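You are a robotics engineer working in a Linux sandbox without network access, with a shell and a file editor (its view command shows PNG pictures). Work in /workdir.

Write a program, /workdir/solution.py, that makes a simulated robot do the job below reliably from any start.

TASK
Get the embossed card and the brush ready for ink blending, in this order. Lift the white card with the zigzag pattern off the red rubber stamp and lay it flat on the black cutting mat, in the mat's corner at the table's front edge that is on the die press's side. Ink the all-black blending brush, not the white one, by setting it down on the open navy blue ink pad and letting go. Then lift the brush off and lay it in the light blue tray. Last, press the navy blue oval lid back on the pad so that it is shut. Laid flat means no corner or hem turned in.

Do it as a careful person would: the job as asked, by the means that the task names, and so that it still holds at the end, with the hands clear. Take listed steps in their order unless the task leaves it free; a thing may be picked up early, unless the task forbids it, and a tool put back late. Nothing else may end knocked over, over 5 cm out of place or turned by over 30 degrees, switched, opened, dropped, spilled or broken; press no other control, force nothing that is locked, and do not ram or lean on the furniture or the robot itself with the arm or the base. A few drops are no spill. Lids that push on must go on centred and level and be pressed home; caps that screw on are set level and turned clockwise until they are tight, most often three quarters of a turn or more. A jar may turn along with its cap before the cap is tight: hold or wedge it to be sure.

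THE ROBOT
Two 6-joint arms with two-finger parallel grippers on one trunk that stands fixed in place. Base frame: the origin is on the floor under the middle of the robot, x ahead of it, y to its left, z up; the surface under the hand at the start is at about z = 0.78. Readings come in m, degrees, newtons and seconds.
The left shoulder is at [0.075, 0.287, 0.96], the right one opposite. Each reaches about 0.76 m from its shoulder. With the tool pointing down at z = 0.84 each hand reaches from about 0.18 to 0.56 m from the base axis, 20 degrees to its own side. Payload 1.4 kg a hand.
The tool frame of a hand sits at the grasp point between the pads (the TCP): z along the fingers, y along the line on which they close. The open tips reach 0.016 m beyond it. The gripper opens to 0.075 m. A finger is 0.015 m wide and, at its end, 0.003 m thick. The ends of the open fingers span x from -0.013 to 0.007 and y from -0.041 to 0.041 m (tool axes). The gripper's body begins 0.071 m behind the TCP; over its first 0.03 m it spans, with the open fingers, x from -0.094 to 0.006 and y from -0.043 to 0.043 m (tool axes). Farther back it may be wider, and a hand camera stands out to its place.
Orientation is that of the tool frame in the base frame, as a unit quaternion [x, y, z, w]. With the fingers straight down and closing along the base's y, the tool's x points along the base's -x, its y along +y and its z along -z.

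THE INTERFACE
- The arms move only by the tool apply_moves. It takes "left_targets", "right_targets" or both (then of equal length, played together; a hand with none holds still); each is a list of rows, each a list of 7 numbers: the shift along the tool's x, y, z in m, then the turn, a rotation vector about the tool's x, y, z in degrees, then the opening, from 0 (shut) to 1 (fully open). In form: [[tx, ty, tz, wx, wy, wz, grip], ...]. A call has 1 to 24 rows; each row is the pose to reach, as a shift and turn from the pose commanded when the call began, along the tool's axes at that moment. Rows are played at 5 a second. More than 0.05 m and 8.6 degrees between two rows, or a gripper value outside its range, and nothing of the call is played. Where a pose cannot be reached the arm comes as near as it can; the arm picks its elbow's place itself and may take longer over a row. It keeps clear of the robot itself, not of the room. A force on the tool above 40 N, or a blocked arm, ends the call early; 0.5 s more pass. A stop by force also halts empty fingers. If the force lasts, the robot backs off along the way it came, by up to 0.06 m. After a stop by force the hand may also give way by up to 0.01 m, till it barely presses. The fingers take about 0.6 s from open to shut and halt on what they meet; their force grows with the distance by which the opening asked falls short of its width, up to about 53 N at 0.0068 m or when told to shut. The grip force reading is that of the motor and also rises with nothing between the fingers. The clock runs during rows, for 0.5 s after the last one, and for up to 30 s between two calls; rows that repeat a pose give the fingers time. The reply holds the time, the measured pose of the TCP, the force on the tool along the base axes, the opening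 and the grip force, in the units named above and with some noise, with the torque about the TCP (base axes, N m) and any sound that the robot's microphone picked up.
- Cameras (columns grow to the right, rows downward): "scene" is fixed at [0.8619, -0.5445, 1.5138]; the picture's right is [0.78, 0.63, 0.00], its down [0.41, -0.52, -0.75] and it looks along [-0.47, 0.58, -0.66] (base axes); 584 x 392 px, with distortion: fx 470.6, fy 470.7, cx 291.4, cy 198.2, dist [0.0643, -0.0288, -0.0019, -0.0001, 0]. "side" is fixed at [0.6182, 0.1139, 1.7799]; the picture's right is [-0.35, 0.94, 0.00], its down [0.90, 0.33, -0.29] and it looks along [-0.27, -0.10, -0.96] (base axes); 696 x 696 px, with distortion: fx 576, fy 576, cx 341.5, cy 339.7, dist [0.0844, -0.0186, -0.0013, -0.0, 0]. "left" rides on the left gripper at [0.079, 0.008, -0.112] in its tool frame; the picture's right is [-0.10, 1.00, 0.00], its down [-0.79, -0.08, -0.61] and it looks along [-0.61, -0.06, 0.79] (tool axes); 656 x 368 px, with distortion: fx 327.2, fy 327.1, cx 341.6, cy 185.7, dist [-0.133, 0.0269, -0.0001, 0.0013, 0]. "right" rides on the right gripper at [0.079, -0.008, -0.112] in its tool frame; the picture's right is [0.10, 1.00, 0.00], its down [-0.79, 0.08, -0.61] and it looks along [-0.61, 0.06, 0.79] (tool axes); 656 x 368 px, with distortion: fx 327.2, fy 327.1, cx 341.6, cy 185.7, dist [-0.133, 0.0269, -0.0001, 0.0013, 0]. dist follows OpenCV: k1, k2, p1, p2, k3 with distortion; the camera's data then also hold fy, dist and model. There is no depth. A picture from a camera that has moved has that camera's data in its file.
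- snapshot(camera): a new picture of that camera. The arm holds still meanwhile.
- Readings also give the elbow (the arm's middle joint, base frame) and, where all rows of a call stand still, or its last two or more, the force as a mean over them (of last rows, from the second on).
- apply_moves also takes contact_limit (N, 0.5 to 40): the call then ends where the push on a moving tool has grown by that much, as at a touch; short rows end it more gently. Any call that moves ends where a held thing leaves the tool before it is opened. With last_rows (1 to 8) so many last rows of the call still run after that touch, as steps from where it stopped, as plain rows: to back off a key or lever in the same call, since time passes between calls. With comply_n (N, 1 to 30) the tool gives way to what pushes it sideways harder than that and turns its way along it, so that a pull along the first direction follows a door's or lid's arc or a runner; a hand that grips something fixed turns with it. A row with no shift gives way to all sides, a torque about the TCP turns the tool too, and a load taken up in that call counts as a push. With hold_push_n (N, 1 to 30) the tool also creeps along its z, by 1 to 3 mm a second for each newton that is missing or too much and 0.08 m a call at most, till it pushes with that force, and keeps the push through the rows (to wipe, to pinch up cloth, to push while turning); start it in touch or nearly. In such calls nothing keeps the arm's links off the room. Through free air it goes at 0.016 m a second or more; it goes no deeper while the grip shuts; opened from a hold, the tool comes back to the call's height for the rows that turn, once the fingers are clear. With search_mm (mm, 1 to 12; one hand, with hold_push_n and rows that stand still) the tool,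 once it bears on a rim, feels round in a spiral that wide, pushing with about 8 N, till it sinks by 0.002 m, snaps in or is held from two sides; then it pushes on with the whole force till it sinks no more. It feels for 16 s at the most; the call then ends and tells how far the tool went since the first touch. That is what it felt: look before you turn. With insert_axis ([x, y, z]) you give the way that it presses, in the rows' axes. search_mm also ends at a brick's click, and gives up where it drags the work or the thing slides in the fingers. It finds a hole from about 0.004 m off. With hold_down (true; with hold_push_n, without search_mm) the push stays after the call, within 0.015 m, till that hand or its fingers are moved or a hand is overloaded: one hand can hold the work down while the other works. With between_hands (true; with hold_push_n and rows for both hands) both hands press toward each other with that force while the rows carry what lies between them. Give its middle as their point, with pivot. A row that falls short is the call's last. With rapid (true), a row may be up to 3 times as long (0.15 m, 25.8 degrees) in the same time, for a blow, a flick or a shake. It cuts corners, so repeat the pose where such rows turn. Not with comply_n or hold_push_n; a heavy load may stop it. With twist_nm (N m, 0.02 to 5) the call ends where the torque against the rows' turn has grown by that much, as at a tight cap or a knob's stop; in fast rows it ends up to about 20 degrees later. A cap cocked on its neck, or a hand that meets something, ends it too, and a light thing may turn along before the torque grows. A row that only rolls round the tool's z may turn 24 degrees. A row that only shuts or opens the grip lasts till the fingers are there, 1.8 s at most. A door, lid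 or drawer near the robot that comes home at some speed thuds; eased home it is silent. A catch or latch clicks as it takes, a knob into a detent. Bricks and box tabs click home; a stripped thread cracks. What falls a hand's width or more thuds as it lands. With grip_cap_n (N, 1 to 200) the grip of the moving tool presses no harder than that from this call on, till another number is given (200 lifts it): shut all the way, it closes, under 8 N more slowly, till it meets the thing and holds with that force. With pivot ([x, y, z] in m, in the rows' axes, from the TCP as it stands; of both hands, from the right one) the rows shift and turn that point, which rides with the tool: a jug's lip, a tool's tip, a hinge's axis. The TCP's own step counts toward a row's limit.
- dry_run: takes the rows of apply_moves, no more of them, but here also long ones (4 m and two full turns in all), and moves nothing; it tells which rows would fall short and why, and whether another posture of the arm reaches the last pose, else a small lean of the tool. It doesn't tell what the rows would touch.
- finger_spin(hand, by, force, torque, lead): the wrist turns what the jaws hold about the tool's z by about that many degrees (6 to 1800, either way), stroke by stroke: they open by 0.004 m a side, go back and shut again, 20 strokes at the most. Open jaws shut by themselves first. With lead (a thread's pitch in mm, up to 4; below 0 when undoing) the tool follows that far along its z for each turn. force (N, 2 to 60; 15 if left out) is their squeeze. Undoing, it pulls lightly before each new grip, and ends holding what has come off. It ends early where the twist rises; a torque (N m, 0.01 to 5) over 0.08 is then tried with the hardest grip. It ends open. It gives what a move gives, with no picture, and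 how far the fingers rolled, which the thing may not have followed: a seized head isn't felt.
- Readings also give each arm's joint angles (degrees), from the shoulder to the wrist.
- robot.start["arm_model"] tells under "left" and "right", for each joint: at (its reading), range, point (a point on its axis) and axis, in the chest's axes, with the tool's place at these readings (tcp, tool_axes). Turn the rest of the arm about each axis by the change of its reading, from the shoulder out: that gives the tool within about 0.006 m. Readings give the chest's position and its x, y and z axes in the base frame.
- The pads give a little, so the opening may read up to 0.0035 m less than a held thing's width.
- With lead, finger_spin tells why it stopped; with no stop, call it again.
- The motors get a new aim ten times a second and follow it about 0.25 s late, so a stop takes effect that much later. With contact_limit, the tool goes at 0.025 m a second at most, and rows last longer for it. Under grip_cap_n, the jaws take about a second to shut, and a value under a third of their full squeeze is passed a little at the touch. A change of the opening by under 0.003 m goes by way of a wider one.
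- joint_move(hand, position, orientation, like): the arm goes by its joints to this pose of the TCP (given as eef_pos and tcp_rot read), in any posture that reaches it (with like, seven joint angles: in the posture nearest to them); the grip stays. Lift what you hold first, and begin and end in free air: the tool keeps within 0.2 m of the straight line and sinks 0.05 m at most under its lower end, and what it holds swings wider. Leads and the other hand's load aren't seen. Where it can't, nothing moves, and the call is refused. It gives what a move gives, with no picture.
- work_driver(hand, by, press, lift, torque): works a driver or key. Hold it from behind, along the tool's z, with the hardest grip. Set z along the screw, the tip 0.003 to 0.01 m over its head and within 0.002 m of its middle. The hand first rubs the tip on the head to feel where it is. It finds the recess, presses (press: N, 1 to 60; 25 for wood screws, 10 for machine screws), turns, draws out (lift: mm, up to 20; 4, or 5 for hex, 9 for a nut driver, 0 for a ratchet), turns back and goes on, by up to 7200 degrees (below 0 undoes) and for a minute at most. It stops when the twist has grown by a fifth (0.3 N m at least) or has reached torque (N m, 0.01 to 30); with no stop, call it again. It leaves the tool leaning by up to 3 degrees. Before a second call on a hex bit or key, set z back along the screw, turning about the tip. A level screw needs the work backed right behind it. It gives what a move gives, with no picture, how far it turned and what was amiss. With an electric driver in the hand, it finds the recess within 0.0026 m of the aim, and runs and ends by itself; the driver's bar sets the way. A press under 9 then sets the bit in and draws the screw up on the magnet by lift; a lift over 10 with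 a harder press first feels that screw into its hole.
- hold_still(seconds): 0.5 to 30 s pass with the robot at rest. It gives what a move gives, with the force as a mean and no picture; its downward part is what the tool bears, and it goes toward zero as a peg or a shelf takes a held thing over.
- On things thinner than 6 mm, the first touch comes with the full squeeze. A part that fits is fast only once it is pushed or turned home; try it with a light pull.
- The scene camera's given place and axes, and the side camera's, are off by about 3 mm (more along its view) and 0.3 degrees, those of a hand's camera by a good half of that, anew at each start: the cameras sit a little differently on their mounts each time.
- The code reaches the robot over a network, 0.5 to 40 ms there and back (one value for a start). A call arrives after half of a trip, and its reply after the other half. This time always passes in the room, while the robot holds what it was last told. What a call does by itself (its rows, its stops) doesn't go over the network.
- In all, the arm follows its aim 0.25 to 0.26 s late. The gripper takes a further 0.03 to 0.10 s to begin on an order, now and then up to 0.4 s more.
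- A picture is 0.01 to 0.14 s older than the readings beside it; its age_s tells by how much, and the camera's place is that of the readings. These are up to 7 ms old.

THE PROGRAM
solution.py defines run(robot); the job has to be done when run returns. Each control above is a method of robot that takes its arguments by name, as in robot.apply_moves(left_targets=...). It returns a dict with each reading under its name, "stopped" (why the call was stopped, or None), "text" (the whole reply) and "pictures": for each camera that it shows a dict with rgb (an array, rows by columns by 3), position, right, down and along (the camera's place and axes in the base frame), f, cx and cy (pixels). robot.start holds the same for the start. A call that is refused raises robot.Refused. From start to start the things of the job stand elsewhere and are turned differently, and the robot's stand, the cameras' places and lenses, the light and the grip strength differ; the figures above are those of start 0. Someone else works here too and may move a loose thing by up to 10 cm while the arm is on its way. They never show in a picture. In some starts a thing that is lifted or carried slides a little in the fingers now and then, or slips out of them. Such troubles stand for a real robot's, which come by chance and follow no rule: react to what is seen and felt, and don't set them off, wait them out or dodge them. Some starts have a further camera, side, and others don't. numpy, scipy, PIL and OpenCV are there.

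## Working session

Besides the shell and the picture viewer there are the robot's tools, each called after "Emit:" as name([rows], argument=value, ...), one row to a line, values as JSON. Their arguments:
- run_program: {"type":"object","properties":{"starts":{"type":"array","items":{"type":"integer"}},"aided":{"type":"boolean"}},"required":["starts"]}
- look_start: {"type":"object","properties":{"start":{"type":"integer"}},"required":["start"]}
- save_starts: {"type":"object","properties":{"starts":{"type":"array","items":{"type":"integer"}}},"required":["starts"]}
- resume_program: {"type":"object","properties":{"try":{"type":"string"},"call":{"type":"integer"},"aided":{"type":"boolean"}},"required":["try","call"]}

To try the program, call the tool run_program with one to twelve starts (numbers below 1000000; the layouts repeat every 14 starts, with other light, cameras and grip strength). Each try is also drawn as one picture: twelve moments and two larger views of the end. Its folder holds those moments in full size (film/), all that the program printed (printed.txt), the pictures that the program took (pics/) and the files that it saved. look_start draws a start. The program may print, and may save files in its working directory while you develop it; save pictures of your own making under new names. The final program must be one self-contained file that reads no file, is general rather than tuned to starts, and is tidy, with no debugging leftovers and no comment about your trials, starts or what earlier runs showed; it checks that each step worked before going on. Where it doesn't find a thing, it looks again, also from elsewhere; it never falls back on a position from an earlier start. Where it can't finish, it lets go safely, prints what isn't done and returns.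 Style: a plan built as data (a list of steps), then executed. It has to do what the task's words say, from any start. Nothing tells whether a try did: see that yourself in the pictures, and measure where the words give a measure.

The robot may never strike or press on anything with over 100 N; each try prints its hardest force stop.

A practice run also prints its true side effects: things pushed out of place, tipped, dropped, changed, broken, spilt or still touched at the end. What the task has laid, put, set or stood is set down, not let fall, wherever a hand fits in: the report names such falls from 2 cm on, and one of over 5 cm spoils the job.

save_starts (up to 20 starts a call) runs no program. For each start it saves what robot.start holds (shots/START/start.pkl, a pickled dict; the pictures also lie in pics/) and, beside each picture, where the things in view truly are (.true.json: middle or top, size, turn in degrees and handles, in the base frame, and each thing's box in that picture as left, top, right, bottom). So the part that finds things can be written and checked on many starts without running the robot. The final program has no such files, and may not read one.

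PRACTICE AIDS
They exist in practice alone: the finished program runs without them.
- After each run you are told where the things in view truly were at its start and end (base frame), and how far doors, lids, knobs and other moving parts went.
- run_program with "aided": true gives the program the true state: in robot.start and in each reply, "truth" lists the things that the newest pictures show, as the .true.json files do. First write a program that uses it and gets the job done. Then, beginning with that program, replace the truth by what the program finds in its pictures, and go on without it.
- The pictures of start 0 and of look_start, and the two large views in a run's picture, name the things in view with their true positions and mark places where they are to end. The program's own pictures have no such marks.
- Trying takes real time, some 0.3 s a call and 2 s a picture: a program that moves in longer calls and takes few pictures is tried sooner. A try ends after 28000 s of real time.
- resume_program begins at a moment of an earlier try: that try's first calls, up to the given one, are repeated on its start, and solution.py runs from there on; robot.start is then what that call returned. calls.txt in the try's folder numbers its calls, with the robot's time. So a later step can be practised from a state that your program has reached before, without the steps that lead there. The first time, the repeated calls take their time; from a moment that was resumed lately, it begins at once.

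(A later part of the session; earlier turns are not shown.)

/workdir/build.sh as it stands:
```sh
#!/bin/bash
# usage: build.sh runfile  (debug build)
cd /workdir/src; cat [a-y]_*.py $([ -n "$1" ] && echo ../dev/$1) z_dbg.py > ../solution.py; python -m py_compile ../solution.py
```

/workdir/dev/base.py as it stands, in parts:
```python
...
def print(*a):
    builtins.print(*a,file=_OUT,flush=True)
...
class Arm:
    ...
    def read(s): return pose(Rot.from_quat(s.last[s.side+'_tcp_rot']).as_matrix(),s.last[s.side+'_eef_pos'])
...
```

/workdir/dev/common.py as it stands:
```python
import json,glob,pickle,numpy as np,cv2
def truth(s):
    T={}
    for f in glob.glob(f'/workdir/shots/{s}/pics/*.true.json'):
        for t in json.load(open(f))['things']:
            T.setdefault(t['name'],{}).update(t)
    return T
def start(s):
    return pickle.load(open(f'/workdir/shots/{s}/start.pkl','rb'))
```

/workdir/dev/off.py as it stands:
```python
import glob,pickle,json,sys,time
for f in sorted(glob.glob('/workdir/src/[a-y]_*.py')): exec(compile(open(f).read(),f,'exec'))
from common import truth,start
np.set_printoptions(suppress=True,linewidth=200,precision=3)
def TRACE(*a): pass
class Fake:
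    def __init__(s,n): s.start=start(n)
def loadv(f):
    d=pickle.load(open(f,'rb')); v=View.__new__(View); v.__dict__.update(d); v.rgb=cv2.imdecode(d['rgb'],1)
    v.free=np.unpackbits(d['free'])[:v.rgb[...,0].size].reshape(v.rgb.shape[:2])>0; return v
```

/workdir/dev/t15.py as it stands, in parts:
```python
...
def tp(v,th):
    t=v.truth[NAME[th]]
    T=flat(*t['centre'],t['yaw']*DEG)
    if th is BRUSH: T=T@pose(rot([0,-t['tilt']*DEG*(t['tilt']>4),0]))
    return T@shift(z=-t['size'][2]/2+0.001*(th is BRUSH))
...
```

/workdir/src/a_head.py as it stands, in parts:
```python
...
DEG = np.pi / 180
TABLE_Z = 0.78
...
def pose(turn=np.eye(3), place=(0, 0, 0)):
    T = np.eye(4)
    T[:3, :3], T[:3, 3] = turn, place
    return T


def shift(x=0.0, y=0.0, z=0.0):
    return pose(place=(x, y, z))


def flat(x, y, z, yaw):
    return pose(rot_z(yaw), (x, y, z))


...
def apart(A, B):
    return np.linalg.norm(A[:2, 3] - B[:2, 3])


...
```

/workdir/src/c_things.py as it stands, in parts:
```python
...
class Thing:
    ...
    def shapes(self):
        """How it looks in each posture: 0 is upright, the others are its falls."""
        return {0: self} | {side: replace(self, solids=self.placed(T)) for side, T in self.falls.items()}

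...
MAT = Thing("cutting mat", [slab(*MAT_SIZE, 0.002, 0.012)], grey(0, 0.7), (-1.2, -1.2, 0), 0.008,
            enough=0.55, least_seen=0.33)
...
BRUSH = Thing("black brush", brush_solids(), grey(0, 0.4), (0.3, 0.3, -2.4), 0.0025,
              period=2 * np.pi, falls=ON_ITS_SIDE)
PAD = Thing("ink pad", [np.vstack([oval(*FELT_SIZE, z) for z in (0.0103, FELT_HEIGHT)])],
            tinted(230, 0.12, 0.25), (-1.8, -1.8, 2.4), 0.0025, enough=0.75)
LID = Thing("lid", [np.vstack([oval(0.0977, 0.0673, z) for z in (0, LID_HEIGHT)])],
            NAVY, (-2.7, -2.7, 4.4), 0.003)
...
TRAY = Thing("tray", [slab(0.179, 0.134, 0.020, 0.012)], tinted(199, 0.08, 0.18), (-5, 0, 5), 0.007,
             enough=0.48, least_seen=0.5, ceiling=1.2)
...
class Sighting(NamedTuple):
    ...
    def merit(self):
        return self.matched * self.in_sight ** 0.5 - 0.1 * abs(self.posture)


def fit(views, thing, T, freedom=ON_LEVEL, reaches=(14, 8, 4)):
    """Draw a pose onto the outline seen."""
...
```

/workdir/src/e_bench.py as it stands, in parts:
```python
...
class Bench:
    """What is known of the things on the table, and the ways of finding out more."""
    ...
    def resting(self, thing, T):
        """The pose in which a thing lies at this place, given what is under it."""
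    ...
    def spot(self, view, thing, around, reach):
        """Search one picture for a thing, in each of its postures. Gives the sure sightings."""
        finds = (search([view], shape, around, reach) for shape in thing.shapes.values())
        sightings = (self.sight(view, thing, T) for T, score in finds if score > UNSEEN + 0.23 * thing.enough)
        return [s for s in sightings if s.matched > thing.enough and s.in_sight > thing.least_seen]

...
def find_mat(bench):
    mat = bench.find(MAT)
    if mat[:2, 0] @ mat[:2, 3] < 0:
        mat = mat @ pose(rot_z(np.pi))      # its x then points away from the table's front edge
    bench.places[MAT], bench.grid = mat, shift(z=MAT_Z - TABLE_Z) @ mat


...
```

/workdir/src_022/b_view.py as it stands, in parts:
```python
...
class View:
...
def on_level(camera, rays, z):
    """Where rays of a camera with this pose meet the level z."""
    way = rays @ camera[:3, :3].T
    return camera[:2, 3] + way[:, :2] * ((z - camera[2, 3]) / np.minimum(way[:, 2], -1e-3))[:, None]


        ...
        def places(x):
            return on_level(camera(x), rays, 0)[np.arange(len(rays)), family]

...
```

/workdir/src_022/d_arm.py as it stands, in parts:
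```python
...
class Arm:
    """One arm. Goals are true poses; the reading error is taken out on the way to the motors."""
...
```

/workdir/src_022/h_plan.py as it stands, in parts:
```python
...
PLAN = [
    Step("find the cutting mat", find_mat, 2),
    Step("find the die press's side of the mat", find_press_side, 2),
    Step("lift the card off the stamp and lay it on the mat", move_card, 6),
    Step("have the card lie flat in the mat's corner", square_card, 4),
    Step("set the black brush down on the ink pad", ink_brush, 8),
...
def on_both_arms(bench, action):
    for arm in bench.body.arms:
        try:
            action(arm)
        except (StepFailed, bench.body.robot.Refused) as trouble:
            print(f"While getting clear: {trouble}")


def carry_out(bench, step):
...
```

```bash
cd /workdir; grep -h "fit black brush" runs/01[4-9]*/out.txt runs/02*/out.txt | awk '{print $5,$6}' | sort | awk '{b=int($1*20)/20; c[b]++} END{for(k in c) print k,c[k]}' | sort -n | tr '\n' ';'; echo; grep "fit black brush 0.[4-6]" runs/01[4-9]*/out.txt runs/02*/out.txt | grep -v 022_start36 | sed -E 's/at \[[^]]*\] -?[0-9]+ ERR/E/g; s/ +/ /g' | cut -c6-130
cd dev; cat > t33.py <<'E'
from t15 import *
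import random,off
off.TRACE=lambda *a:None; off.ERR=lambda *a:None
random.seed(int(sys.argv[1])); b=Bench(Fake(0)); BRUSH.enough=0.5
fs=sorted(glob.glob('/workdir/runs/02[0-2]*/v*t.pkl')+glob.glob('/workdir/runs/01[4-7]*/v*t.pkl')); random.shuffle(fs); M=[]
for f in fs[:150]:
    v=loadv(f); t=v.truth.get('blending brush')
    if not t: continue
    G=tp(v,BRUSH)
    c=on_level(v.pose,np.array([[0,0,1.]]),TABLE_Z)[0]; c[0]=min(c[0],0.5)
    S=[s for s in b.spot(v,BRUSH,flat(*c,TABLE_Z,0),0.14) if apart(s.pose,G)>0.04]
    if S:
        s=max(S,key=lambda s:s.matched); print(f[14:],s.posture,round(s.matched,2),round(s.in_sight,2),s.pose[:2,3].round(2))
E
python t33.py 1 > a.txt & python t33.py 2 > b.txt; wait; cat a.txt b.txt
```

```text
0 12;0.05 8;0.1 2;0.15 3;0.2 5;0.25 2;0.3 6;0.35 12;0.4 17;0.45 20;0.5 18;0.55 20;0.6 24;0.65 4;0.7 19;0.75 19;0.8 41;0.85 68;0.9 73;0.95 69;
014_start0/out.txt:[113] fit black brush 0.61 1.0 E [-2.4 -0.8 -1.2] -0.3 tilt 8/8
014_start0/out.txt:[133] fit black brush 0.64 0.87 E [-4.6 6.4 -1.9] 0.8 tilt 8/8
014_start0/out.txt:[133] fit black brush 0.55 0.82 E [-0.9 10.7 0.3] 0.2 tilt 8/8
014_start0/out.txt:[138] fit black brush 0.55 1.0 E [-2.8 6.5 -1.2] -0.0 tilt 8/8
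014_start0/out.txt:[138] fit black brush 0.54 1.0 E [-2.8 6.5 -1. ] 0.0 tilt 8/8
014_start0/out.txt:[140] fit black brush 0.62 0.9 E [-4.3 6.4 -1.1] 0.7 tilt 8/8
014_start0/out.txt:[144] fit black brush 0.56 0.88 E [-3.2 3.1 -0.7] 0.6 tilt 8/8
014_start0/out.txt:[144] fit black brush 0.59 0.87 E [-3.3 2.8 -0.8] 0.8 tilt 8/8
014_start10/out.txt:[129] fit black brush 0.53 1.0 E [-3.3 0.3 -1. ] 0.1 tilt 8/8
014_start10/out.txt:[129] fit black brush 0.42 0.89 E [101.1 97.8 -10. ] -21.3 tilt 0/8
014_start10/out.txt:[131] fit black brush 0.61 0.92 E [-1.8 0.6 -1.1] -0.4 tilt 8/8
014_start10/out.txt:[131] fit black brush 0.43 0.41 E [116.8 56.5 -10. ] -18.6 tilt 0/8
014_start10/out.txt:[140] fit black brush 0.56 1.0 E [-3.3 -0.2 -1. ] 0.3 tilt 8/8
014_start10/out.txt:[140] fit black brush 0.41 0.68 E [117.9 34.5 -10. ] -21.6 tilt 0/8
014_start10/out.txt:[142] fit black brush 0.62 0.91 E [-2. 0.6 -1. ] -0.4 tilt 9/8
014_start10/out.txt:[146] fit black brush 0.62 1.0 E [-2.8 -1.3 -1.2] -0.0 tilt 8/8
014_start10/out.txt:[146] fit black brush 0.46 0.7 E [125.7 11.3 -10. ] -17.8 tilt 0/8
014_start2/out.txt:[119] fit black brush 0.47 1.0 E [-6.3 -8.9 -0.9] 0.0 tilt 9/8
014_start2/out.txt:[119] fit black brush 0.53 1.0 E [-7.9 -9.9 -0.1] 0.5 tilt 9/8
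014_start2/out.txt:[122] fit black brush 0.54 1.0 E [-5.5 -6. -0.6] 0.3 tilt 8/8
014_start2/out.txt:[122] fit black brush 0.57 1.0 E [-5.4 -6. -0.8] 0.4 tilt 8/8
014_start2/out.txt:[124] fit black brush 0.52 1.0 E [-6.5 -6.9 -0.8] 0.1 tilt 9/8
014_start2/out.txt:[124] fit black brush 0.51 1.0 E [-5.8 -6.7 -1.6] 0.1 tilt 9/8
014_start4/out.txt:[140] fit black brush 0.56 1.0 E [-5.8 -2.4 -1.3] 0.4 tilt 9/9
014_start4/out.txt:[140] fit black brush 0.6 1.0 E [-7. -1.6 0.2] 0.6 tilt 9/9
014_start4/out.txt:[158] fit black brush 0.46 0.98 E [-12.4 11.8 0.5] 1.5 tilt 9/9
014_start4/out.txt:[161] fit black brush 0.67 1.0 E [-0.7 7.3 -0.5] -0.5 tilt 8/9
014_start4/out.txt:[161] fit black brush 0.64 1.0 E [-0.7 7.5 -0.9] -0.5 tilt 8/9
014_start4/out.txt:[168] fit black brush 0.47 0.74 E [-0.7 6.9 -1. ] -0.9 tilt 9/9
014_start4/out.txt:[168] fit black brush 0.41 0.73 E [-2.2 7. 0.8] -0.9 tilt 9/9
014_start4/out.txt:[174] fit black brush 0.6 1.0 E [-4.6 9.1 -1.7] -0.1 tilt 9/9
014_start4/out.txt:[174] fit black brush 0.63 1.0 E [-7.2 9.8 0.7] 0.1 tilt 9/9
014_start4/out.txt:[178] fit black brush 0.49 0.74 E [-1.9 7.8 -0.2] -0.9 tilt 9/9
014_start4/out.txt:[178] fit black brush 0.44 0.74 E [-5.4 9. 0.4] -0.4 tilt 9/9
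014_start4/out.txt:[184] fit black brush 0.61 1.0 E [-5.1 9.1 -0.7] -0.1 tilt 9/9
014_start4/out.txt:[184] fit black brush 0.62 1.0 E [-7.7 9.7 0.9] 0.0 tilt 9/9
014_start4/out.txt:[188] fit black brush 0.43 0.72 E [-4.2 8.3 -0.5] -0.4 tilt 9/9
014_start4/out.txt:[188] fit black brush 0.43 0.69 E [-5.3 8.3 0.5] -0.6 tilt 9/9
014_start4/out.txt:[194] fit black brush 0.64 1.0 E [-4.4 8.9 -0.6] -0.4 tilt 9/9
014_start4/out.txt:[194] fit black brush 0.48 1.0 E [-10.8 11.7 0. ] 1.2 tilt 9/9
014_start4/out.txt:[198] fit black brush 0.46 0.75 E [-1.2 7.4 -0.6] -0.8 tilt 9/9
014_start4/out.txt:[198] fit black brush 0.48 0.73 E [-3.4 8.2 0.3] -0.7 tilt 9/9
014_start4/out.txt:[204] fit black brush 0.6 1.0 E [-5.5 9.4 -1.2] 0.2 tilt 9/9
014_start4/out.txt:[204] fit black brush 0.62 1.0 E [-7. 9.6 0.5] 0.2 tilt 9/9
014_start4/out.txt:[210] fit black brush 0.43 0.75 E [-2.8 7.9 -0.4] -0.6 tilt 9/9
014_start4/out.txt:[210] fit black brush 0.45 0.74 E [-1.8 7.2 1. ] -0.9 tilt 9/9
014_start4/out.txt:[216] fit black brush 0.56 1.0 E [-6.3 9.8 -1. ] 0.3 tilt 9/9
014_start4/out.txt:[216] fit black brush 0.52 1.0 E [-11. 11.6 0.3] 0.9 tilt 9/9
014_start4/out.txt:[225] fit black brush 0.45 0.7 E [-0.9 6.9 -1.1] -0.8 tilt 9/9
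014_start4/out.txt:[225] fit black brush 0.46 0.68 E [-3.1 7.4 0.5] -0.8 tilt 9/9
014_start4/out.txt:[231] fit black brush 0.58 1.0 E [-4.3 9. -1.7] -0.0 tilt 9/9
014_start4/out.txt:[231] fit black brush 0.64 1.0 E [-7.6 9.8 1. ] 0.2 tilt 9/9
014_start4/out.txt:[235] fit black brush 0.46 0.73 E [-4.6 9.2 -0.6] -0.4 tilt 9/9
014_start4/out.txt:[235] fit black brush 0.44 0.69 E [-13. 12.3 0.1] 0.3 tilt 9/9
014_start4/out.txt:[241] fit black brush 0.62 1.0 E [-6. 9.5 -0.8] 0.1 tilt 9/9
014_start4/out.txt:[241] fit black brush 0.64 1.0 E [-7.9 9.8 0.9] 0.0 tilt 9/9
014_start4/out.txt:[245] fit black brush 0.46 0.73 E [-4. 8.3 -0.4] -0.6 tilt 9/9
014_start4/out.txt:[245] fit black brush 0.49 0.73 E [-3.4 7.7 0.9] -0.8 tilt 9/9
014_start8/out.txt:[94] fit black brush 0.49 1.0 E [-255.2 -510.7 0. ] 87.9 tilt 0/0
014_start8/out.txt:[146] fit black brush 0.6 0.41 E [ 83. -230.4 0. ] 75.9 tilt 0/0
014_start8/out.txt:[154] fit black brush 0.42 0.46 E [ 123.5 -332.7 -0. ] 56.6 tilt 0/0
014_start8/out.txt:[170] fit black brush 0.48 0.85 E [ 125.1 -314.3 0. ] -117.7 tilt 0/0
014_start8/out.txt:[170] fit black brush 0.47 1.0 E [ 48.4 -551.2 -0. ] 60.1 tilt 0/0
014_start8/out.txt:[218] fit black brush 0.61 0.41 E [ 81.1 -228.9 0. ] 77.3 tilt 0/0
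014_start8/out.txt:[226] fit black brush 0.4 0.48 E [ 123. -327.6 -0. ] 58.0 tilt 0/0
014_start8/out.txt:[234] fit black brush 0.52 1.0 E [-257.9 -505.8 0. ] 89.4 tilt 0/0
014_start8/out.txt:[239] fit black brush 0.46 1.0 E [ 4.8 3. -0. ] 1.1 tilt 0/0
014_start8/out.txt:[244] fit black brush 0.63 0.23 E [2.6 7.5 0. ] -2.1 tilt 0/0
014_start8/out.txt:[292] fit black brush 0.51 1.0 E [-4.3 3.9 -0.6] -0.5 tilt 8/8
014_start8/out.txt:[294] fit black brush 0.57 1.0 E [-4. 3.2 -0.7] -0.6 tilt 8/8
014_start8/out.txt:[294] fit black brush 0.42 0.8 E [130.4 -10.3 -10. ] -28.7 tilt 0/8
014_start8/out.txt:[304] fit black brush 0.54 1.0 E [-4.7 3.7 -0.5] -0.4 tilt 8/8
014_start8/out.txt:[306] fit black brush 0.57 1.0 E [-4.1 3.4 -0.6] -0.8 tilt 8/8
014_start8/out.txt:[306] fit black brush 0.4 0.81 E [129.5 -12.1 -10. ] -28.9 tilt 0/8
014_start8/out.txt:[312] fit black brush 0.6 0.93 E [-4.3 1.1 -0.8] -0.8 tilt 8/8
014_start8/out.txt:[344] fit black brush 0.55 1.0 E [-6.2 1.5 -1. ] 0.4 tilt 0/0
014_start8/out.txt:[344] fit black brush 0.55 1.0 E [-6.1 1.5 -1. ] 0.4 tilt 0/0
016_start4/out.txt:[141] fit black brush 0.54 0.97 E [-9.7 8.1 -0.2] 0.8 tilt 9/8
016_start4/out.txt:[149] fit black brush 0.68 0.7 E [-4.3 5.4 1. ] -0.4 tilt 9/8
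016_start8/out.txt:[76] fit black brush 0.54 1.0 E [-255. -511.1 -0. ] 87.9 tilt 0/0
017_start11/out.txt:[130] fit black brush 0.56 1.0 E [0.3 2.1 0. ] -1.4 tilt 8/8
017_start11/out.txt:[130] fit black brush 0.55 1.0 E [ 0.5 1.9 -0.2] -1.4 tilt 8/8
017_start12/out.txt:[76] fit black brush 0.51 1.0 E [ 6.7 -0.4 -0.1] -174.9 tilt 0/0
017_start24/out.txt:[121] fit black brush 0.67 1.0 E [ 1. -4.3 -1.1] -0.2 tilt 8/8
017_start25/out.txt:[121] fit black brush 0.57 1.0 E [ 1.6 -2.9 1.4] -1.4 tilt 8/8
017_start25/out.txt:[121] fit black brush 0.57 1.0 E [ 1.5 -2.7 1.8] -1.4 tilt 8/8
022_start34/out.txt:[78] fit black brush 0.55 1.0 E [ 364.7 -153.9 0. ] 35.5 tilt 0/0
016_start9/v008_left.pkl 0 0.74 0.7 [0.51 0.62]
014_start8/v174_left.pkl 0 0.55 0.93 [0.49 0.43]
022_start31/v012_left.pkl 1 0.57 0.81 [0.52 0.22]
022_start32/v053_left.pkl 0 0.52 0.76 [ 0.57 -0.07]
016_start6/v165_right.pkl 0 0.53 0.72 [ 0.42 -0.4 ]
022_start31/v053_left.pkl -1 0.61 0.85 [ 0.57 -0.1 ]
016_start9/v177_right.pkl 0 0.53 0.82 [ 0.43 -0.4 ]
014_start2/v139_left.pkl 0 0.67 1.0 [0.51 0.77]
017_start24/v017_left.pkl 0 0.61 0.72 [0.36 0.63]
016_start4/v051_left.pkl 0 0.55 0.74 [ 0.57 -0.07]
022_start40/v039_left.pkl 0 0.58 0.72 [ 0.57 -0.04]
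016_start6/v161_right.pkl 0 0.53 0.81 [ 0.42 -0.4 ]
014_start0/v041_left.pkl 0 0.51 0.71 [ 0.57 -0.07]
014_start0/v360_left.pkl 0 0.62 0.86 [0.51 0.62]
022_start32/v010_left.pkl 1 0.74 1.0 [0.63 0.35]
016_start9/v248_right.pkl 0 0.53 0.74 [ 0.47 -0.08]
016_start6/v165_right.pkl 0 0.53 0.72 [ 0.42 -0.4 ]
014_start2/v147_left.pkl 0 0.58 1.0 [0.64 0.35]
016_start9/v182_right.pkl 0 0.53 0.78 [ 0.43 -0.39]
014_start4/v016_left.pkl 0 0.61 1.0 [ 0.55 -0.16]
016_start7/v010_left.pkl 1 0.61 1.0 [0.65 0.24]
017_start25/v042_left.pkl 1 0.58 0.79 [ 0.57 -0.13]
022_start36/v147_left.pkl 1 0.51 1.0 [ 0.47 -0.14]
016_start6/v051_left.pkl 0 0.63 0.74 [ 0.57 -0.07]
014_start4/v150_right.pkl 0 0.53 0.71 [ 0.42 -0.38]
017_start13/v041_left.pkl 0 0.59 0.74 [ 0.57 -0.07]
```

```bash
cd /workdir; grep -h "fit black brush" runs/02[0-2]*/out.txt | grep "/[89]$" | awk '{printf "%s ",$5}'; cd dev; python t15.py 017_11:130 017_25:121 016_4:141 017_24:121
```

```text
0.87 0.87 0.87 0.81 0.87 0.85 0.79 0.84 0.81 0.89 0.9 0.9 0.79 0.78 0.77 0.81 0.9 0.86 0.86 0.86 0.79 0.86 0.81 0.91 0.88 0.83 0.73 0.73 0.72 0.74 0.85 0.92 0.89 0.83 Traceback (most recent call last):
  File "/workdir/dev/t15.py", line 22, in <module>
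    T,m,_=max((fit([v],BRUSH,shift(dx,dy)@G,ON_LEVEL+[0,0,0.002,0,0.02,0],(20,10,4)) for dx in(-0.006,0.006) for dy in (-0.006,0.006)),key=lambda f:f[1])
    ^^^^^
ValueError: too many values to unpack (expected 3)
```

View /workdir/dev/t.png

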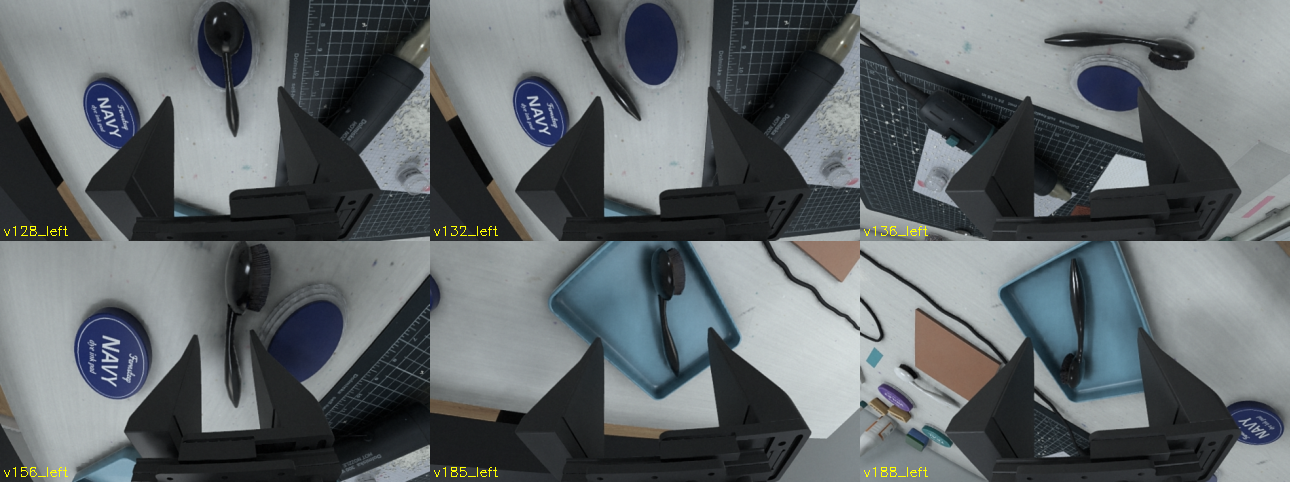

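```bash
cd /workdir/dev; sed -i 's/T,m,_=max/T,m,*_=max/' t15.py; cat > t34.py <<'E'
from t15 import *
import off,re
off.TRACE=lambda *a:None; off.ERR=lambda *a:None
# re-fit every logged close look at the brush with the present model
out=[]
for d in sorted(glob.glob('/workdir/runs/01[4-7]*')+glob.glob('/workdir/runs/02[0-2]*'))[int(sys.argv[1])::2]:
    ns=sorted({int(m) for m in re.findall(r'\[(\d+)\]\s+fit black brush',open(d+'/out.txt').read())})
    for n in ns:
        f=glob.glob(f'{d}/v{n:03d}_*t.pkl')
        if not f: continue
        v=loadv(f[0]); t=v.truth.get('blending brush')
        if not t or t['tilt']>12: continue
        G=tp(v,BRUSH)
        if np.linalg.norm((v.pose-G)[:3,3])>0.3: continue
        S=[max((fit([v],s,shift(dx,dy)@G,reaches=(14,8,4))._replace(posture=p) for dx,dy in((0,0),(.007,0),(-.007,0),(0,.007),(0,-.007))),key=Sighting.merit) for p,s in BRUSH.shapes.items()]
        if S[0].in_sight<0.6: continue
        gap=S[0].merit()-max(s.merit() for s in S[1:]); out.append((S[0].matched,gap))
        if S[0].matched<0.7 or gap<0.13: print(f[0][14:],[round(float(s.matched),2) for s in S],round(S[0].in_sight,2),t['tilt'])
print(len(out),np.percentile(out,[0,1,5,25,50],axis=0).T)
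E
python t34.py 0 > a.txt & python t34.py 1 > b.txt; wait; cat a.txt b.txt
```

```text
014_start4/v168_right.pkl [0.68, 0.47, 0.4] 0.71 9
014_start4/v178_right.pkl [0.68, 0.46, 0.44] 0.74 9
014_start4/v198_right.pkl [0.68, 0.54, 0.42] 0.73 9
014_start4/v210_right.pkl [0.68, 0.49, 0.42] 0.73 9
014_start4/v225_right.pkl [0.66, 0.53, 0.42] 0.67 9
014_start4/v235_right.pkl [0.68, 0.43, 0.42] 0.73 9
014_start4/v245_right.pkl [0.68, 0.47, 0.42] 0.74 9
016_start4/v149_right.pkl [0.69, 0.5, 0.43] 0.72 8
017_start11/v130_left.pkl [0.58, 0.34, 0.48] 1.0 8
017_start24/v121_left.pkl [0.67, 0.49, 0.36] 1.0 8
128 [[0.582 0.661 0.682 0.804 0.88 ]
 [0.178 0.21  0.264 0.346 0.425]]
017_start25/v121_left.pkl [0.6, 0.4, 0.43] 1.0 8
118 [[0.597 0.731 0.785 0.858 0.899]
 [0.218 0.232 0.281 0.395 0.451]]
```

```bash
cd /workdir/dev; python t15.py 017_11:130 017_25:121 016_4:149 017_24:121
```

```text
(no output)
```

View /workdir/dev/t.png

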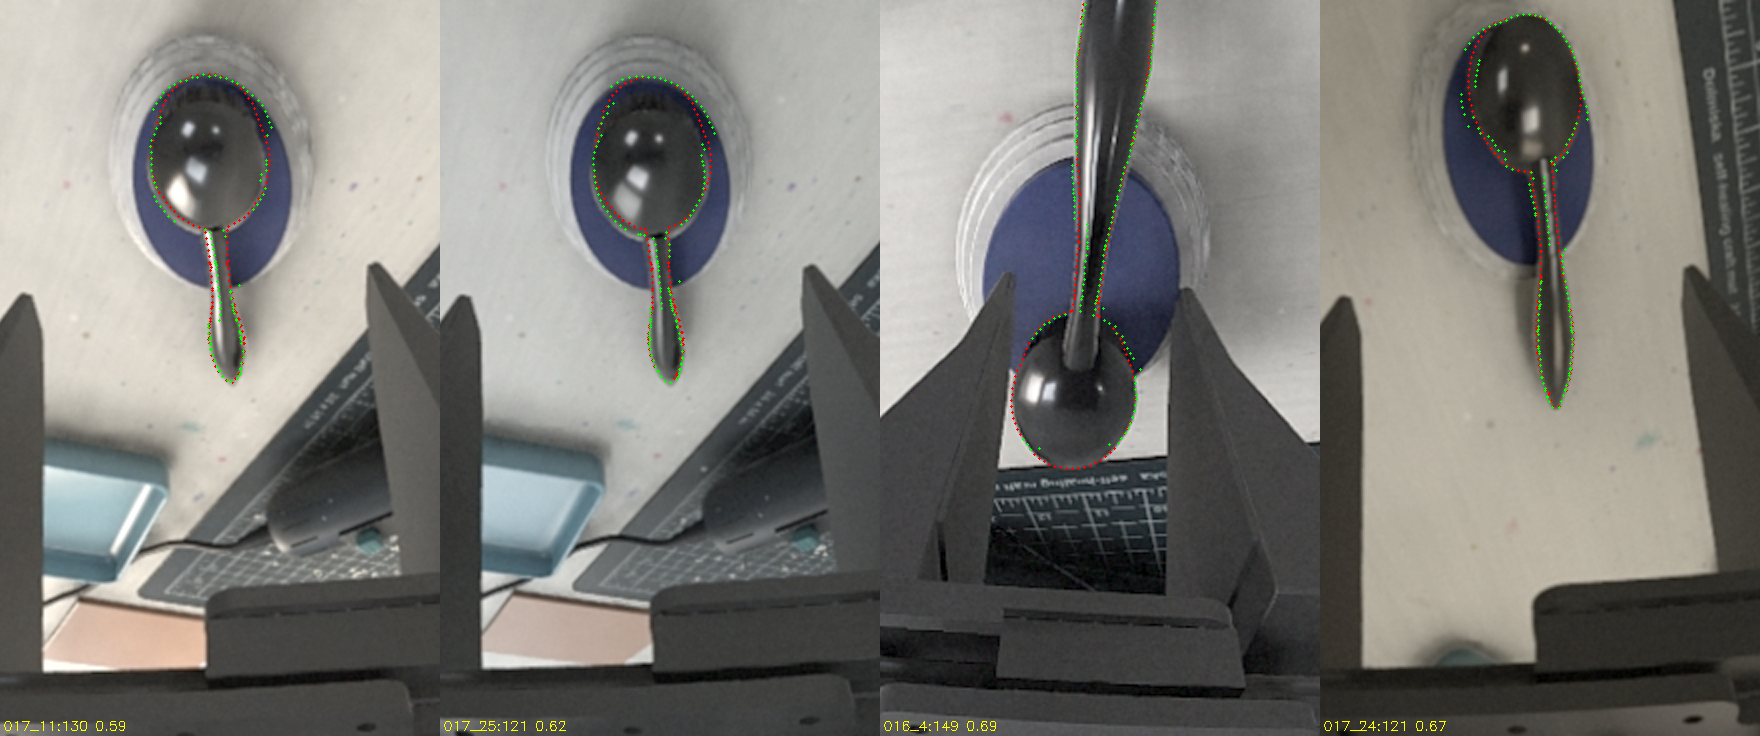

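```bash
cd /workdir; cat dev/x_lid.py; sed -n '128,135p' runs/022_start36/calls.txt | cut -c1-150; grep -E "fit (cutting|card|ink pad|tray|lid)" runs/022_start36/out.txt | cut -c1-100 | tail -20
```

```text
def run(robot):
    import pickle
    s0 = pickle.load(open('/workdir/shots/33/start.pkl', 'rb'))
    robot.start = {**s0, **robot.start, 'arm_model': s0['arm_model'], 'pictures': s0['pictures']}
    bench = Bench(robot); arm = bench.body.arms[1]
    d = pickle.load(open('/workdir/runs/017_start33/v202_right.pkl', 'rb')); arm.error, arm.mount = d['error'], d['mount']
    L = flat(0.389, -0.173, 0.788, 63 * DEG); P = flat(0.389, -0.173, 0.78, 63 * DEG); arm.opening = 0
    def show(tag):
        v = arm.look(); T = fit([v], LID, L, np.array([.006,.006,.004,.04,.04,.1]), (24, 12, 6, 4)).pose; T = fit([v], LID_RING, T, np.array([.006,.006,.004,.04,.04,.1]), (7, 4)).pose
        TRACE(tag, arm.reading('contact_force'), arm.tool()[2, 3].round(4), T[:3, 3].round(4), SPY.truth['ink pad lid']['centre'], SPY.truth['ink pad lid']['tilt'], SPY.truth['ink pad']['centre'])
    show('held'); c = arm.command
    for depth in np.arange(0.004, 0.045, 0.004):
        arm.play(arm.line_to(shift(z=-depth) @ c, 0.003)); show(f'push {depth:.3f}')
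    arm.play(arm.line_to(c, 0.005)); show('back')
    arm.grip(0.075); show('open')


128 156.7 s snapshot
129 160.0 s apply_moves
130 160.0 s snapshot
131 163.0 s apply_moves
132 163.0 s snapshot
133 164.5 s apply_moves
134 164.5 s snapshot
135 169.4 s apply_moves
[10]    fit card 0.95 1.0 at [0.791 0.322 0.788] 38 ERR [-1.6  2.3  0.5] 0.1 z [0.789 0.788 0.789 0.
[10]    fit card 0.88 1.0 at [0.797 0.315 0.788] 38 ERR [ 4.8 -4.3  0.2] -0.2 z [0.789 0.788 0.789 0
[24]    fit card 0.81 0.97 at [0.791 0.32  0.789] 38 ERR [-1.1  0.1  1.4] 0.1 z [0.789 0.788 0.789 0
[41]    fit card 0.8 0.91 at [0.745 0.328 0.79 ] 38 ERR [-0.9  0.4  1.5] -0.3 z [0.789 0.789 0.789 0
[44]    fit card 0.75 0.58 at [0.746 0.324 0.788] 37 ERR [-0.5 -3.3 -0. ] -0.7 z [0.789 0.789 0.789 
[82]    fit card 0.97 1.0 at [0.604 0.362 0.783] 94 ERR [-1.5  1.5  0.8] -0.2 z [0.783 0.783 0.783 0
[88]    fit ink pad 0.89 1.0 at [0.455 0.225 0.78 ] 93 ERR [-2.3  2.4 -0.1] -0.3 tilt 0/0
[88]    fit ink pad 0.81 1.0 at [0.461 0.219 0.78 ] 93 ERR [ 4.3 -3.6 -0. ] -0.5 tilt 0/0
[90]    fit lid 0.91 1.0 at [0.308 0.152 0.78 ] 89 ERR [-2.1  2.3  0.1] -1.1 tilt 0/0
[90]    fit lid 0.85 1.0 at [0.314 0.147 0.78 ] 90 ERR [ 4.4 -3.4 -0. ] 0.0 tilt 0/0
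[92]    fit tray 0.9 1.0 at [ 0.346 -0.104  0.779] 60 ERR [-2.2  2.3 -1.3] -0.5 tilt 0/0
[92]    fit tray 0.93 1.0 at [ 0.35  -0.107  0.78 ] 59 ERR [ 2.  -1.2 -0.3] -0.5 tilt 0/0
[95]    fit ink pad 0.95 1.0 at [0.454 0.225 0.78 ] 92 ERR [-3.1  2.  -0.2] -0.7 tilt 0/0
[113]    fit ink pad 0.96 0.94 at [0.455 0.223 0.781] 92 ERR [-2.4  0.1  0.8] -0.8 tilt 0/0
[117]    fit ink pad 0.93 0.44 at [0.453 0.224 0.781] 92 ERR [-3.5  0.9  1.2] -0.7 tilt 0/0
[128]    fit ink pad 0.93 0.63 at [0.454 0.226 0.781] 92 ERR [-3.3  2.9  1. ] -0.6 tilt 0/0
[130]    fit tray 0.84 0.72 at [ 0.342 -0.106  0.787] 59 ERR [-5.8  0.1  6.5] -0.8 tilt 0/0
[149]    fit tray 0.86 0.72 at [ 0.342 -0.106  0.786] 59 ERR [-6.2  0.3  5.8] -0.8 tilt 0/0
[172]    fit tray 0.85 0.36 at [ 0.34  -0.114  0.781] 59 ERR [-8.3 -8.   1. ] -0.6 tilt 0/0
[176]    fit tray 0.95 0.54 at [ 0.342 -0.107  0.787] 59 ERR [-6.  -0.8  7.5] -0.8 tilt 0/0
```

Emit:
save_starts(starts=[36,28,38])

```text
shots/36: start.pkl, pics/000_scene.true.json, pics/000_right.true.json, pics/000_left.true.json, pics/000_side.true.json
shots/28: start.pkl, pics/000_scene.true.json, pics/000_right.true.json, pics/000_left.true.json, pics/000_side.true.json
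shots/38: start.pkl, pics/000_scene.true.json, pics/000_right.true.json, pics/000_left.true.json, pics/000_side.true.json
```

```bash
cd /workdir; cat > dev/x_fall.py <<'E'
def run(robot):
    import pickle
    s0 = pickle.load(open('/workdir/shots/36/start.pkl', 'rb'))
    robot.start = {**s0, **robot.start, 'arm_model': s0['arm_model'], 'pictures': s0['pictures']}
    bench = Bench(robot); arm = bench.body.arms[0]
    d = pickle.load(open('/workdir/runs/022_start36/v130_left.pkl', 'rb')); arm.error, arm.mount = d['error'], d['mount']
    bench.calibrated.add(arm); bench.press_side = 1
    bench.places = {MAT: flat(0.756, 0.148, 0.78, 0), PAD: flat(0.454, 0.226, 0.781, 92 * DEG), LID: flat(0.308, 0.152, 0.78, 89 * DEG), TRAY: flat(0.346, -0.104, 0.78, 60 * DEG)}
    bench.places[BRUSH] = bench.resting(BRUSH, flat(0.457, 0.195, 0.79, 92 * DEG)); find_mat(bench)
    for step in PLAN[4:7]:
        print(step.aim, carry_out(bench, step))
    on_both_arms(bench, Arm.park)


E
./build.sh x_fall.py
```

```text
(no output)
```

Emit:
resume_program(try="022_start36", call=132, aided=true)

```text
start 36: the program ran to its end; ended at 385 s after 200 calls; force stops 0; side effects: none; picture: runs/024_start36/film.png
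truly, at the start (base frame, m): zigzag card middle [0.792, 0.319, 0.789], its own corners [[0.704, 0.319, 0.789], [0.77, 0.234, 0.788], [0.881, 0.32, 0.789], [0.814, 0.405, 0.789]], 100% lying open; near left corner of the cutting mat top [0.605, 0.355, 0.782], turned -90.0 degrees; blending brush middle [0.421, 0.429, 0.792], turned -178.0 degrees; ink pad middle [0.457, 0.223, 0.787], turned -87.0 degrees; powder tray top [0.348, -0.106, 0.783], turned 60.0 degrees; heatproof tile middle [0.558, -0.255, 0.783], turned -90.0 degrees; powder tray middle [0.348, -0.106, 0.791], turned 60.0 degrees; heat tool cord middle [0.546, -0.441, 0.785]; ink pad lid middle [0.31, 0.15, 0.786], turned -90.0 degrees; blending brush middle [0.679, -0.298, 0.792], turned -94.0 degrees; card offcut middle [0.725, -0.45, 0.78], its own corners [[0.686, -0.42, 0.78], [0.677, -0.442, 0.78], [0.764, -0.48, 0.78], [0.773, -0.458, 0.78]], 100% lying open; heat tool switch middle [0.567, 0.072, 0.838], slid to 0.0 (shut 0.0, open 0.01); heat tool middle [0.596, 0.128, 0.808], turned 62.0 degrees; heat tool stand middle [0.593, 0.121, 0.793], turned to -0.0 degrees (shut 0.0, open 80.0); clear press plate middle [0.535, 0.568, 0.781], turned -88.0 degrees
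truly, at the end (base frame, m): zigzag card middle [0.605, 0.361, 0.783], its own corners [[0.557, 0.287, 0.783], [0.664, 0.295, 0.783], [0.654, 0.435, 0.783], [0.546, 0.426, 0.783]], 100% lying open; near left corner of the cutting mat top [0.606, 0.355, 0.782], turned -90.0 degrees; blending brush middle [0.35, -0.107, 0.796], turned 33.0 degrees; ink pad middle [0.459, 0.229, 0.787], turned -90.0 degrees; powder tray top [0.348, -0.106, 0.783], turned 60.0 degrees; ink pad lid middle [0.459, 0.229, 0.792], turned -87.0 degrees; heat tool cord middle [0.546, -0.441, 0.785]; clear press plate middle [0.535, 0.568, 0.781], turned -88.0 degrees; powder tray middle [0.348, -0.106, 0.791], turned 60.0 degrees
truly, parts that move: heat tool switch slides from 0 (shut) to 10 (open) mm: 0 at the start, 0 to 0 on the way, 0 at the end; heat tool stand turns from 0 (shut) to 80 (open) degrees: -0 at the start, -0 to -0 on the way, -0 at the end
Trying to set the black brush down on the ink pad: the black brush needs another grasp than was planned
set the black brush down on the ink pad True
lay the brush in the tray True
press the lid on the ink pad True
```

```bash
cd /workdir; grep -v -E "look left|press " runs/024_start36/out.txt | sed -E 's/ +/ /g' | cut -c1-140 | head -40; ls runs/024_start36/*.pkl | head -12 | xargs -n1 basename | tr '\n' ' '
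```

```text
[0] STEP set the black brush down on the ink pad 163.0
[0] grasp left 0.0 6.0 [ 0. 0. -1.] 1.0
[2] fit black brush 0 0.01 1.0 at [0.457 0.193 0.789] 92 ERR [ 50.5 -16.8 7.6] -17.3 tilt 9/77
[2] fit black brush 0 0.5 0.84 at [0.394 0.219 0.78 ] -71 ERR [-12.9 10.9 -1.2] -180.0 tilt 0/77
[2] fit black brush 0 0.5 0.85 at [0.394 0.218 0.78 ] -71 ERR [-12.7 10.2 -1.2] -180.0 tilt 0/77
[2] fit black brush -1 0.8 0.95 at [0.397 0.206 0.779] 110 ERR [-10.2 -2. -1.8] 0.8 tilt 0/77
[2] FAILED the black brush needs another grasp than was planned
[2] STEP set the black brush down on the ink pad 164.0
[2] grasp left 2.07 6.0 [-0.12 -0.12 -0.98] 1.0
[4] fit black brush -1 0.84 1.0 at [0.398 0.205 0.779] 111 ERR [-8.6 -2.6 -1.6] 1.8 tilt 0/77
[9] settle 2 [0.3932 0.2162 0.8223] [ 0.8 -1.8 -1.1] [ 4.5 -6.7 7. ] [-2.5, 2.8, -0.7]
[10] fit black brush -1 0.74 0.92 at [0.398 0.204 0.779] 111 ERR [-8.5 -4.3 -1.6] 1.8 tilt 0/77
[14] settle 3 [0.3933 0.2146 0.8153] [0.5 0.4 0.2] [ 3.2 -6.2 5.2] [-2.6, 1.2, -0.3]
[16] settle 1 [0.3933 0.2146 0.8083] [ 4. -4.6 2.7] [ 4.6 -6.9 4.9] [-2.7, 2.1, 1.3]
[20] settle 3 [0.3933 0.2146 0.8023] [ 0.4 -0.7 0.1] [ 2.2 -6.7 4.2] [-3.3, 2.8, 0.9]
[21] width 0.006
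[22] settle 0 [0.3933 0.2146 0.8143] [ 0.8 -3.6 3.4] [ 0.2 -3.6 3.4] [1.9, -1.7, -1.8]
[24] settle 1 [0.3933 0.2146 0.8389] [ 0.5 -3.4 -1.1] [ 1.5 -5.3 3.4] [0.9, -0.1, -2.4]
[30] settle 2 [0.335 0.237 0.8143] [ 1. -1. 0.2] [ 1.3 -6.2 3.4] [-3.4, 0.8, 0.2]
[31] settle 0 [0.335 0.237 0.8093] [ 0.3 -2.7 1.9] [0. 0. 0.] [0.0, -0.9, 1.7]
[33] settle 0 [0.3382 0.248 0.8148] [ 2.3 -4.7 2.6] [ 1.3 -4.1 2.6] [-2.2, -1.7, 0.0]
[34] settle 0 [0.3453 0.2638 0.8299] [ 1.1 -4.5 2.3] [ 0.6 -4. 2.3] [-2.9, -1.6, 0.7]
[37] fit black brush 0 0.05 0.87 at [0.327 0.219 0.78 ] 142 ERR [-20.1 -14. 0. ] 0.3 tilt 0/0
[37] fit black brush 0 0.96 0.93 at [0.345 0.235 0.781] 142 ERR [-1.6 2.4 0.6] -0.0 tilt 0/0
[37] fit black brush 0 0.3 0.93 at [0.332 0.246 0.78 ] -40 ERR [-14.8 12.5 -0.1] 177.7 tilt 0/0
[37] fit black brush 0 0.96 0.93 at [0.345 0.235 0.781] 142 ERR [-1.5 2.4 0.6] -0.0 tilt 0/0
[37] grasp left 0.0 6.0 [ 0. 0. -1.] 1.0
[39] fit ink pad 0 0.95 1.0 at [0.453 0.226 0.78 ] 92 ERR [-3.7 1.5 -0.1] 0.0 tilt 0/0
[41] fit black brush 0 0.93 1.0 at [0.345 0.234 0.78 ] 142 ERR [-2.2 1.2 0. ] -0.0 tilt 0/0
[46] settle 2 [0.3361 0.241 0.826 ] [ 0.4 -1.1 0.1] [ 3.1 -5.5 5.2] [-3.2, 1.0, 0.4]
[47] fit black brush 0 0.98 0.93 at [0.344 0.233 0.78 ] 142 ERR [-2.6 0.1 0.2] -0.0 tilt 0/0
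[52] settle 4 [0.3358 0.2399 0.8192] [ 0.3 0.8 -0.4] [ 4.6 -7. 4.8] [-2.4, 2.3, 0.5]
[54] settle 1 [0.3358 0.2399 0.8122] [ 1.8 -3.9 2.3] [ 1.5 -6.1 5.1] [-0.2, 1.6, 0.3]
[58] settle 3 [0.3358 0.2399 0.8062] [ 0. -1.6 -0.3] [ 3.2 -7.1 4.3] [-2.8, 1.5, 0.2]
[59] width 0.006
[60] settle 0 [0.3358 0.2399 0.8182] [-0.4 -1.9 2.6] [-0.4 -2.2 2.6] [3.5, -2.7, -1.3]
[62] settle 1 [0.3358 0.2399 0.842 ] [ 0.1 -2.3 0.3] [ 0.9 -2.5 3.4] [1.1, 0.0, -2.6]
[65] in hand 0.95 at [0.374 0.201 0.815] 93 ERR [-2.9 1.3 2. ] -0.3 tilt 1/0 change [-0.8 -0.3 -0.6 -0. 0. 0. ]
[65] fit ink pad 0 0.96 1.0 at [0.455 0.224 0.78 ] 92 ERR [-2.1 0.5 0.2] -0.3 tilt 0/0
[69] settle 1 [0.4558 0.2038 0.8272] [-1.2 -2.4 0.7] [ 2.1 -4.2 3.7] [-1.0, 1.1, -1.4]
v002_left.pkl v004_left.pkl v010_left.pkl v037_left.pkl v039_left.pkl v041_left.pkl v047_left.pkl v065_left.pkl v070_left.pkl v075_left.pkl v081_left.pkl v083_left.pkl 
```

```bash
cd /workdir; sed -n '/STEP press/,$p' runs/024_start36/out.txt | grep -v -E "look left" | sed -E 's/ +/ /g' | cut -c1-150 | tail -28
```

```text
[142] width 0.0672
[143] settle 0 [0.3052 0.1499 0.8109] [ 2.2 -3.4 3.5] [ 0.9 -3.1 3.5] [3.5, -3.5, -1.2]
[145] settle 1 [0.3052 0.1499 0.835 ] [-1. -1.5 -0.5] [ 1.2 -3.2 3.9] [-1.4, 0.1, -2.5]
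[148] in hand 0.9 at [0.371 0.225 0.816] 91 ERR [-4.2 1.3 -0.2] -0.3 tilt 0/1 change [-1.7 -0.4 -1.1 0. -0.5 1.7]
[148] fit ink pad 0 0.96 0.82 at [0.453 0.225 0.78 ] 92 ERR [-3.6 0.8 0.2] -0.4 tilt 0/0
[154] settle 3 [0.4537 0.2263 0.8171] [-0.1 -1.6 -0.1] [ 2.4 -9.2 6.2] [-4.4, 2.2, 0.8]
[155] in hand 0.96 at [0.453 0.227 0.799] 92 ERR [-3.6 0.5 0.4] 0.2 tilt 1/0 change [ 0. -0. -0. 0. 0.1 0. ]
[155] fit ink pad 0 0.0 0.0 at [0.453 0.225 0.78 ] 92 ERR [-3.6 0.8 0. ] -0.4 tilt 0/0
[160] settle 4 [0.4537 0.2263 0.811 ] [ 0.3 0.3 -0.5] [ 2.6 -9.2 6.7] [-4.3, 2.5, 0.2]
[162] settle 1 [0.4537 0.2263 0.806 ] [ 0.6 -1.2 -0.2] [ 0.4 -3.2 -0.6] [3.7, -2.2, 1.6]
[170] settle 7 [0.4537 0.2263 0.811 ] [-0.8 0.8 -0.2] [-1.8 -5.4 -0.6] [3.0, -1.0, -1.4]
[172] settle 1 [0.4537 0.2263 0.806 ] [-0.2 -3. -1.7] [-0.7 -6.4 -3.7] [0.1, -1.6, 2.4]
[180] settle 7 [0.4537 0.2263 0.811 ] [0.8 0.1 2.7] [-1.3 -5.5 -2.1] [2.0, -0.4, 0.5]
[182] settle 1 [0.4537 0.2263 0.806 ] [ 0.3 -2.4 -1.5] [-0.2 -5.8 -3.5] [-4.2, 0.9, 3.8]
[183] set at [0.453 0.225 0.788] 92 ERR [-2.6 -2.2 -0.8] -0.4 tilt 0/0 at [0.453 0.225 0.78 ] 92 ERR [-3.6 -5.2 0.2] 1.6 tilt 0/0
[184] press 0.008 [-2.8, -0.1, 5.2] [0.4537 0.2288 0.8066]
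[185] press 0.013 [-2.4, 0.5, 8.2] [0.4544 0.2289 0.8056]
[186] press 0.018 [-1.0, -1.5, 10.3] [0.4545 0.2289 0.8053]
[187] press 0.023 [-1.2, -0.8, 12.1] [0.4549 0.2294 0.8051]
[188] press 0.028 [-0.3, -1.6, 15.3] [0.455 0.2294 0.8047]
[189] press 0.033 [-1.5, -1.4, 17.2] [0.455 0.2296 0.8039]
[190] REPLY 369.3 ['heard: snap']
[190] press 0.038 [-0.1, -0.4, 16.8] [0.4584 0.2312 0.8012]
[193] settle 0 [0.4562 0.2289 0.8142] [ 2.7 -3.1 4.6] [ 1.5 -3.5 4.6] [1.5, -1.1, -2.2]
[194] settle 0 [0.4559 0.2284 0.8372] [ 1.9 -3.4 4.6] [ 1.1 -2.7 4.6] [0.9, -1.1, -2.0]
[197] fit lid 0 0.62 1.0 at [0.456 0.23 0.789] 93 ERR [-3.1 1.3 3.3] 0.0 tilt 0/0
[197] fit lid 0 0.61 1.0 at [0.456 0.231 0.789] 93 ERR [-3.1 1.6 3.2] -0.3 tilt 0/0
[198] pressed at [0.456 0.23 0.789] 93 ERR [-3.1 1.3 3.3] 0.0 tilt 0/0 at [0.453 0.225 0.78 ] 92 ERR [-5.6 -4.2 0.2] 1.6 tilt 0/0
```

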